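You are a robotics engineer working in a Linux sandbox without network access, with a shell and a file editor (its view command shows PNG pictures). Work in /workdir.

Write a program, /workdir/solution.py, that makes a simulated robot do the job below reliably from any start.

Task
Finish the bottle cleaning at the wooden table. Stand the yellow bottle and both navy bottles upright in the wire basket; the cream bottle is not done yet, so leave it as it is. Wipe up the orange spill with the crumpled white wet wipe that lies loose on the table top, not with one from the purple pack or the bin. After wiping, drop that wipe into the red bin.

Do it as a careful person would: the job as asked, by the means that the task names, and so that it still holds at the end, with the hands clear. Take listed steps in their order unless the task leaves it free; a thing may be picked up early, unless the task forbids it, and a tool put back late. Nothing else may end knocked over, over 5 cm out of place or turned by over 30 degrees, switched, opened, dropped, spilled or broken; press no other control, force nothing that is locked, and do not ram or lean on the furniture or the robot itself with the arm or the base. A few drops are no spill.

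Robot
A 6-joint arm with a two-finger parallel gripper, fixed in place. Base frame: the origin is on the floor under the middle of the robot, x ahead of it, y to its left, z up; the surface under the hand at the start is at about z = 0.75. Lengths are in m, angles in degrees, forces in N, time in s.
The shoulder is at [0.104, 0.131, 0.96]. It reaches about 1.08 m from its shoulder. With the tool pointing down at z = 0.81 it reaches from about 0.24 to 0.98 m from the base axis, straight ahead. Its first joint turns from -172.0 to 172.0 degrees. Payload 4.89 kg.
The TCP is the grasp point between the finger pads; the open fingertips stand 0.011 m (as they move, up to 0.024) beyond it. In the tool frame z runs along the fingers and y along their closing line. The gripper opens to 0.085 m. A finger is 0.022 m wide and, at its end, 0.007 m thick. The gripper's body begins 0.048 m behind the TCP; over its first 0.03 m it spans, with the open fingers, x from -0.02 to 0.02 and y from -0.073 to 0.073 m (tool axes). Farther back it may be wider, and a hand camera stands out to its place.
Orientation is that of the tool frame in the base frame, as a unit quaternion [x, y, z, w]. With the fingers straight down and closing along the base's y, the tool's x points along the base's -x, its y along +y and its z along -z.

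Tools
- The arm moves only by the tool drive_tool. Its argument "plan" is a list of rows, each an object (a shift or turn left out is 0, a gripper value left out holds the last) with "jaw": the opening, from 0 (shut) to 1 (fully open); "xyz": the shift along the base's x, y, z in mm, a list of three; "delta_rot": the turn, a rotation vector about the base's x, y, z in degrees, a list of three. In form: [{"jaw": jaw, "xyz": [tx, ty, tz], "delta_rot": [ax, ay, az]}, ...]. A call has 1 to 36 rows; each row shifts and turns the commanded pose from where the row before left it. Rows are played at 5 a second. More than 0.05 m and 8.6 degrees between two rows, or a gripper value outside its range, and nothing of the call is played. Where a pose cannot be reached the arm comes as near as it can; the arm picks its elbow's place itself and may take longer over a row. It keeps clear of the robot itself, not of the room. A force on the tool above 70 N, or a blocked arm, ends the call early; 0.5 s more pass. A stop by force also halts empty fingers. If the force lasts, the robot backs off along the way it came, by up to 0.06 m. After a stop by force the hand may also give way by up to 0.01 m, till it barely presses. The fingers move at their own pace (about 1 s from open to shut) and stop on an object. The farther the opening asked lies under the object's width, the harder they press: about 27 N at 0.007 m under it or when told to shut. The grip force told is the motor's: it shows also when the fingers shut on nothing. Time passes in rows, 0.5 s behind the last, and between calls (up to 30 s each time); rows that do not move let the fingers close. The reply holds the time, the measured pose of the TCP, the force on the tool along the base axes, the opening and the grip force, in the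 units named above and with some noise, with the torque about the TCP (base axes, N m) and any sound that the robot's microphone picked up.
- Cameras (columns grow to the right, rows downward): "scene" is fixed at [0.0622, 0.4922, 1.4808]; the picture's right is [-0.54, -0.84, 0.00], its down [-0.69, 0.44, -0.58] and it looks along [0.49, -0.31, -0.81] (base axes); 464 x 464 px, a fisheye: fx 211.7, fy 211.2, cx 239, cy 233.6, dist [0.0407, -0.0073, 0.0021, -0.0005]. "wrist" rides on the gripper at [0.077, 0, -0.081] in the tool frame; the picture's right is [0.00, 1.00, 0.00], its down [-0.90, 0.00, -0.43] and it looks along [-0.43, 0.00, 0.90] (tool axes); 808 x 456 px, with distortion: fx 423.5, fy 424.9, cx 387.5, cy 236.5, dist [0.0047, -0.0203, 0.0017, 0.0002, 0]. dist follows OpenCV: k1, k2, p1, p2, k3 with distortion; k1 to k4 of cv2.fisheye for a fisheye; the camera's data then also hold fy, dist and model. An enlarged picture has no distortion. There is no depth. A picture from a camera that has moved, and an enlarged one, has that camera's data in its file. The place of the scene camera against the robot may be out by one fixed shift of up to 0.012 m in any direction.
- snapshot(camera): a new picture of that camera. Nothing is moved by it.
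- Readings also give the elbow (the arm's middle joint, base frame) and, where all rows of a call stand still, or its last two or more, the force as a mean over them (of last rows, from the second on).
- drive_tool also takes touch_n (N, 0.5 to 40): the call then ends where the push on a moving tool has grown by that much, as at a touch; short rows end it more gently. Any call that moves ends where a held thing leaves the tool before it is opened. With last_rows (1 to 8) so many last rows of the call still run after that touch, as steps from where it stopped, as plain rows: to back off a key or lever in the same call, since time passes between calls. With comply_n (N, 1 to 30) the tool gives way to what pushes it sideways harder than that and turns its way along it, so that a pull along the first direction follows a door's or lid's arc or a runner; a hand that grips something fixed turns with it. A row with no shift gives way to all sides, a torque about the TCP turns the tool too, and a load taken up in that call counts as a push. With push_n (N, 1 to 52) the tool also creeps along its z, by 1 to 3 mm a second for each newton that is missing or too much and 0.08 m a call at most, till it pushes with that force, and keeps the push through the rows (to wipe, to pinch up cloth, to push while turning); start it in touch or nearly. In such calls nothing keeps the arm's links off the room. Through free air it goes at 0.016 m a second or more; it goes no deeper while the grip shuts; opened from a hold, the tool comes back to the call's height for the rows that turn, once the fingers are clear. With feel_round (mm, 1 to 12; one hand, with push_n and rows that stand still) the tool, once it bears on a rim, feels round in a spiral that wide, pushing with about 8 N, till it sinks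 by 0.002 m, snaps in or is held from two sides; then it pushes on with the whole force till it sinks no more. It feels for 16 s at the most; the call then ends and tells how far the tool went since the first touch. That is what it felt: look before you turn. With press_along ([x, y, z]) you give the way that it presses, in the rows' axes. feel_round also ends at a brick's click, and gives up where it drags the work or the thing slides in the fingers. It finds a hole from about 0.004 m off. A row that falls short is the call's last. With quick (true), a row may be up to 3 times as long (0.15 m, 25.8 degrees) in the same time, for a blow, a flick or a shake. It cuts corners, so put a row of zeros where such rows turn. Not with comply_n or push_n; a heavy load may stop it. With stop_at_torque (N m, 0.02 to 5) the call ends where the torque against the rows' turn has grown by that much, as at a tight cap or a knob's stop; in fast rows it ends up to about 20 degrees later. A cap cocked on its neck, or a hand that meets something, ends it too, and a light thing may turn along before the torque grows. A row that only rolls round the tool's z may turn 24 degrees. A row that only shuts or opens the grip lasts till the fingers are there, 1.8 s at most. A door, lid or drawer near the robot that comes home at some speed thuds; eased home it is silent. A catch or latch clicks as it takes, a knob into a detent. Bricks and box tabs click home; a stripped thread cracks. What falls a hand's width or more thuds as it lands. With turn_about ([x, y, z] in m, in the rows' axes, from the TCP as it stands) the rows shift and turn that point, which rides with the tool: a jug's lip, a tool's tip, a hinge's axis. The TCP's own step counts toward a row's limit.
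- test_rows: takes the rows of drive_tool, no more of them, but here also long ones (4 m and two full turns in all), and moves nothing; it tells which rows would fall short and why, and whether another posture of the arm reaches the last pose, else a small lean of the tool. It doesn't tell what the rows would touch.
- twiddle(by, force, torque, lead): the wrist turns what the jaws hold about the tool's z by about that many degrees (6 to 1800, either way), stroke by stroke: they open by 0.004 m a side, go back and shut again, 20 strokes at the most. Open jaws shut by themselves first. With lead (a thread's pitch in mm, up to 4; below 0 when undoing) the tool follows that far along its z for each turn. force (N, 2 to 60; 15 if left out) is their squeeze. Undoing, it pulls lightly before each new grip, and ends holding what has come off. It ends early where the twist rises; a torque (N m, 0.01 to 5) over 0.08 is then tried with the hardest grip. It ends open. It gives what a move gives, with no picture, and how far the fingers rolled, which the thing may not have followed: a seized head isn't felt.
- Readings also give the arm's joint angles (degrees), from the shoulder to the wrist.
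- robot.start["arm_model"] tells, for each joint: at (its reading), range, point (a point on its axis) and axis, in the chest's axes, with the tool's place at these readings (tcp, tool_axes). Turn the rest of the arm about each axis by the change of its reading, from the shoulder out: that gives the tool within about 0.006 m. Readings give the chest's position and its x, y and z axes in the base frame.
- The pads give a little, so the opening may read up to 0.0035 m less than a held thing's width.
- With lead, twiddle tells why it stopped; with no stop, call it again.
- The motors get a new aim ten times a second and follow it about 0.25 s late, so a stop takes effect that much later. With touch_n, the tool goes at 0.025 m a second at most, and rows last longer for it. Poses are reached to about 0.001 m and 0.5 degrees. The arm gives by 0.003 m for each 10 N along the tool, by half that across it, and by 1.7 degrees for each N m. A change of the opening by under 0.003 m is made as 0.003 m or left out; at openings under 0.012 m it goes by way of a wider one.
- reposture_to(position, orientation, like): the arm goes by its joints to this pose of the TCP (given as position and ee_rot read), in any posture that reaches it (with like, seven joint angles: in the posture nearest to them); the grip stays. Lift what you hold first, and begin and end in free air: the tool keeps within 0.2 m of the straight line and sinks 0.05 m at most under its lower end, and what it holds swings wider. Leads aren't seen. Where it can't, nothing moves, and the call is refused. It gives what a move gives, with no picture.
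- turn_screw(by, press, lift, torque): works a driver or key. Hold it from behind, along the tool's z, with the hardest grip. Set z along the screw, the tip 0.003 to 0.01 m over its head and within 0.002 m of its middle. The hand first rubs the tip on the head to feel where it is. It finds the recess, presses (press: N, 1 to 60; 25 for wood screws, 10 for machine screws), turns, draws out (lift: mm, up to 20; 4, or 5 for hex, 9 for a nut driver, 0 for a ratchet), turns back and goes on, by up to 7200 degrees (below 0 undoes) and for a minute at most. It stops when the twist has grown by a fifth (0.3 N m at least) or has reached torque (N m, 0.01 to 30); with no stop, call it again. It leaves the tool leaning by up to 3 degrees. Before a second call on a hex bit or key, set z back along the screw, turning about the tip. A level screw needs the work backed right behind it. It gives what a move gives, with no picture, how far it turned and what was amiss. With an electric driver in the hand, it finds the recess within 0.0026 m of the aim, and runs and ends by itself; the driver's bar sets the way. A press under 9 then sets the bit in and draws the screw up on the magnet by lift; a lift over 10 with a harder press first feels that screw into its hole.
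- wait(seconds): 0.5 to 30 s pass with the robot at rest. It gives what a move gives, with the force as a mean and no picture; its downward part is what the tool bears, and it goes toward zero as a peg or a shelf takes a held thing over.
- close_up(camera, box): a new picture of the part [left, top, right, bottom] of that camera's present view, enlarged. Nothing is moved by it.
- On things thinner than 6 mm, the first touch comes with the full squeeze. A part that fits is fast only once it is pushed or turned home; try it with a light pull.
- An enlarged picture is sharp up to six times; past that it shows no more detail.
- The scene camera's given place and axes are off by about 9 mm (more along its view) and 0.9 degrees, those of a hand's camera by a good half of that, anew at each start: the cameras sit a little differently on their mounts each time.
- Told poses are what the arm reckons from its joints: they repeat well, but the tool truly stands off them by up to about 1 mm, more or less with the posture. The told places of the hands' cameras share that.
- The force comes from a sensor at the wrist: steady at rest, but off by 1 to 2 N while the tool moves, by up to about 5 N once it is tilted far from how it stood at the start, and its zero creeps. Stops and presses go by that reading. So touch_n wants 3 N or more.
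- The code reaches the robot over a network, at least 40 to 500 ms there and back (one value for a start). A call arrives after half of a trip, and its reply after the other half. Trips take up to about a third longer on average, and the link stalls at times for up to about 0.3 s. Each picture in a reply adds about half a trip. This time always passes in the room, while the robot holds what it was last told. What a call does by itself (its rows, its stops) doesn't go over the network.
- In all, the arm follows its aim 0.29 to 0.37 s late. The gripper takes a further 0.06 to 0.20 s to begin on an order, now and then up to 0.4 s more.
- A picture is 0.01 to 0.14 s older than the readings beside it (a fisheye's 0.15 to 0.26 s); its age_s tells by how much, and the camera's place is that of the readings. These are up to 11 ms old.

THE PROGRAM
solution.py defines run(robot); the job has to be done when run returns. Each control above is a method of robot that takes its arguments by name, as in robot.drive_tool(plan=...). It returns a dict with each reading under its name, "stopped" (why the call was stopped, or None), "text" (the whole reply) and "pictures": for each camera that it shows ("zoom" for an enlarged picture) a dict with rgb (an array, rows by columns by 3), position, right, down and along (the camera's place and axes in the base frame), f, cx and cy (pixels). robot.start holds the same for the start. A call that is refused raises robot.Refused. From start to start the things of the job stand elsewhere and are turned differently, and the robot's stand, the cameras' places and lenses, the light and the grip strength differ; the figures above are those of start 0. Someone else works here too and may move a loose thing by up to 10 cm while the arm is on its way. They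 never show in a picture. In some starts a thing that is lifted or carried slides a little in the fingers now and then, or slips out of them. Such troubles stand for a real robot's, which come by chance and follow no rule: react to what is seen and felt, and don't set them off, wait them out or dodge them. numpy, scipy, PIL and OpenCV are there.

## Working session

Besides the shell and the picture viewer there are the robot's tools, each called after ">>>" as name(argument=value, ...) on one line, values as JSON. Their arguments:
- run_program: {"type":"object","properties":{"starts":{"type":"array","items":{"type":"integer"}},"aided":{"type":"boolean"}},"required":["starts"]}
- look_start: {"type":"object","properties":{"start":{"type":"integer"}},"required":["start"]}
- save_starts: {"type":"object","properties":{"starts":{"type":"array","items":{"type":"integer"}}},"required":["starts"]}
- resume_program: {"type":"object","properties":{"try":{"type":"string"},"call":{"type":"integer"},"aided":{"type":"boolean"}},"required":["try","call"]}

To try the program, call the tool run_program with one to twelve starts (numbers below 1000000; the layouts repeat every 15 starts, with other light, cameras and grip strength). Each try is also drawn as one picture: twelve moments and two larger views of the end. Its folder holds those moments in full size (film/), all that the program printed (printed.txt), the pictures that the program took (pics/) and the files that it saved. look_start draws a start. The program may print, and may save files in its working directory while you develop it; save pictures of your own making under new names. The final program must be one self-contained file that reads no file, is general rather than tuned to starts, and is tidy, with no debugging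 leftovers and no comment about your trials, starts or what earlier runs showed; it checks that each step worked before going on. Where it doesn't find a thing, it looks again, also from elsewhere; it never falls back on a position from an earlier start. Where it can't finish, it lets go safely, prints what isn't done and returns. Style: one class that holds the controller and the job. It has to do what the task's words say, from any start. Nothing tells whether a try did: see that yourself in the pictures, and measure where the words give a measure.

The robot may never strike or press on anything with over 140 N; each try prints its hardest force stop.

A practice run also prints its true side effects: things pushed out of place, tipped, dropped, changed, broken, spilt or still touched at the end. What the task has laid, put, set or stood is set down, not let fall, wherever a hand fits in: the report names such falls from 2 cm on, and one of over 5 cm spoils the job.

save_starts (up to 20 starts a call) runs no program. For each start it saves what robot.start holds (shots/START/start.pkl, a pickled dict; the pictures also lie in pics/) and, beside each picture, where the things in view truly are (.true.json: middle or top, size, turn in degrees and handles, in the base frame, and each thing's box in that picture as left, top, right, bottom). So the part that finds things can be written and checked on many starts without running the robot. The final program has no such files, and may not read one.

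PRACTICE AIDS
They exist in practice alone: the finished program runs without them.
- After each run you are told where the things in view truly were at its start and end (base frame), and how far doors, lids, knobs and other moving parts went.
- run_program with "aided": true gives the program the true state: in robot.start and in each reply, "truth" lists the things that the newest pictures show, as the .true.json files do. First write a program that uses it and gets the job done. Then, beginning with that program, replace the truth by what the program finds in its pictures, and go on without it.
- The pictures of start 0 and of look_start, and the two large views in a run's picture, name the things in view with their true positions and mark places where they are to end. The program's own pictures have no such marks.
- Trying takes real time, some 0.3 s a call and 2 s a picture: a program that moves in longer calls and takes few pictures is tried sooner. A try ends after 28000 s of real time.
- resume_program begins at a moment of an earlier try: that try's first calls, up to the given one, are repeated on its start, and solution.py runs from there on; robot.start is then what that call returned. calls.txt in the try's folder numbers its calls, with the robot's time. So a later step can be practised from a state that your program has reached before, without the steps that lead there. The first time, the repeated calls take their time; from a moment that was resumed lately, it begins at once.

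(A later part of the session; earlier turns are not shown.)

View /workdir/dev/a.png

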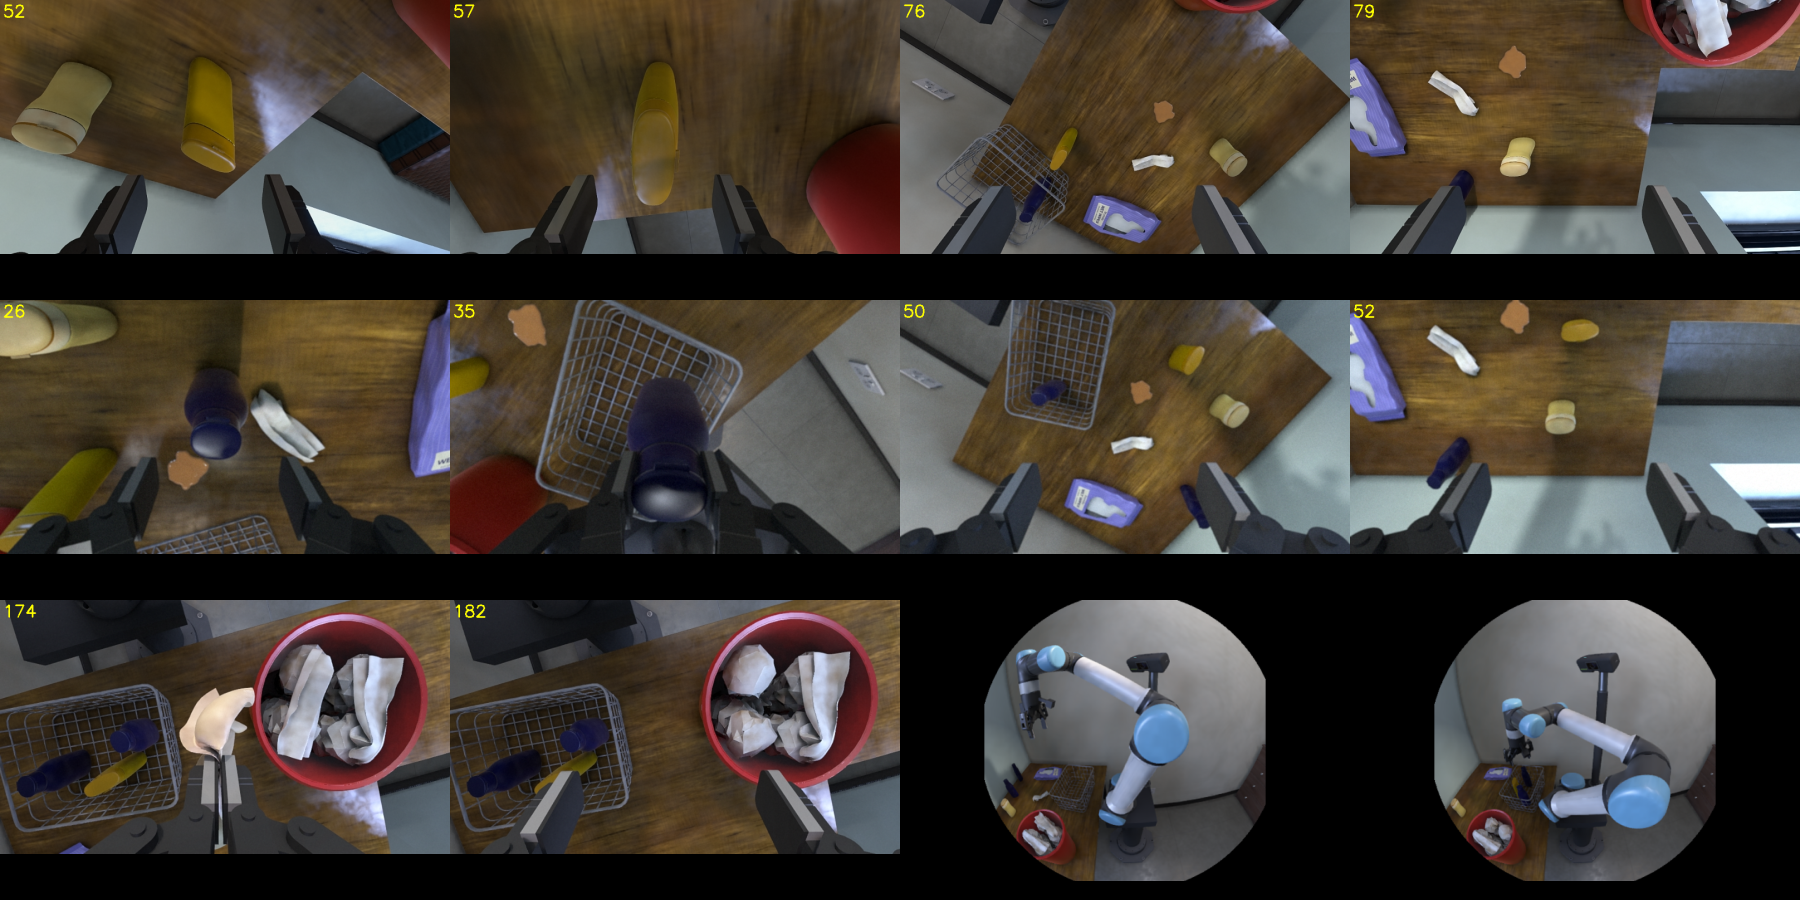

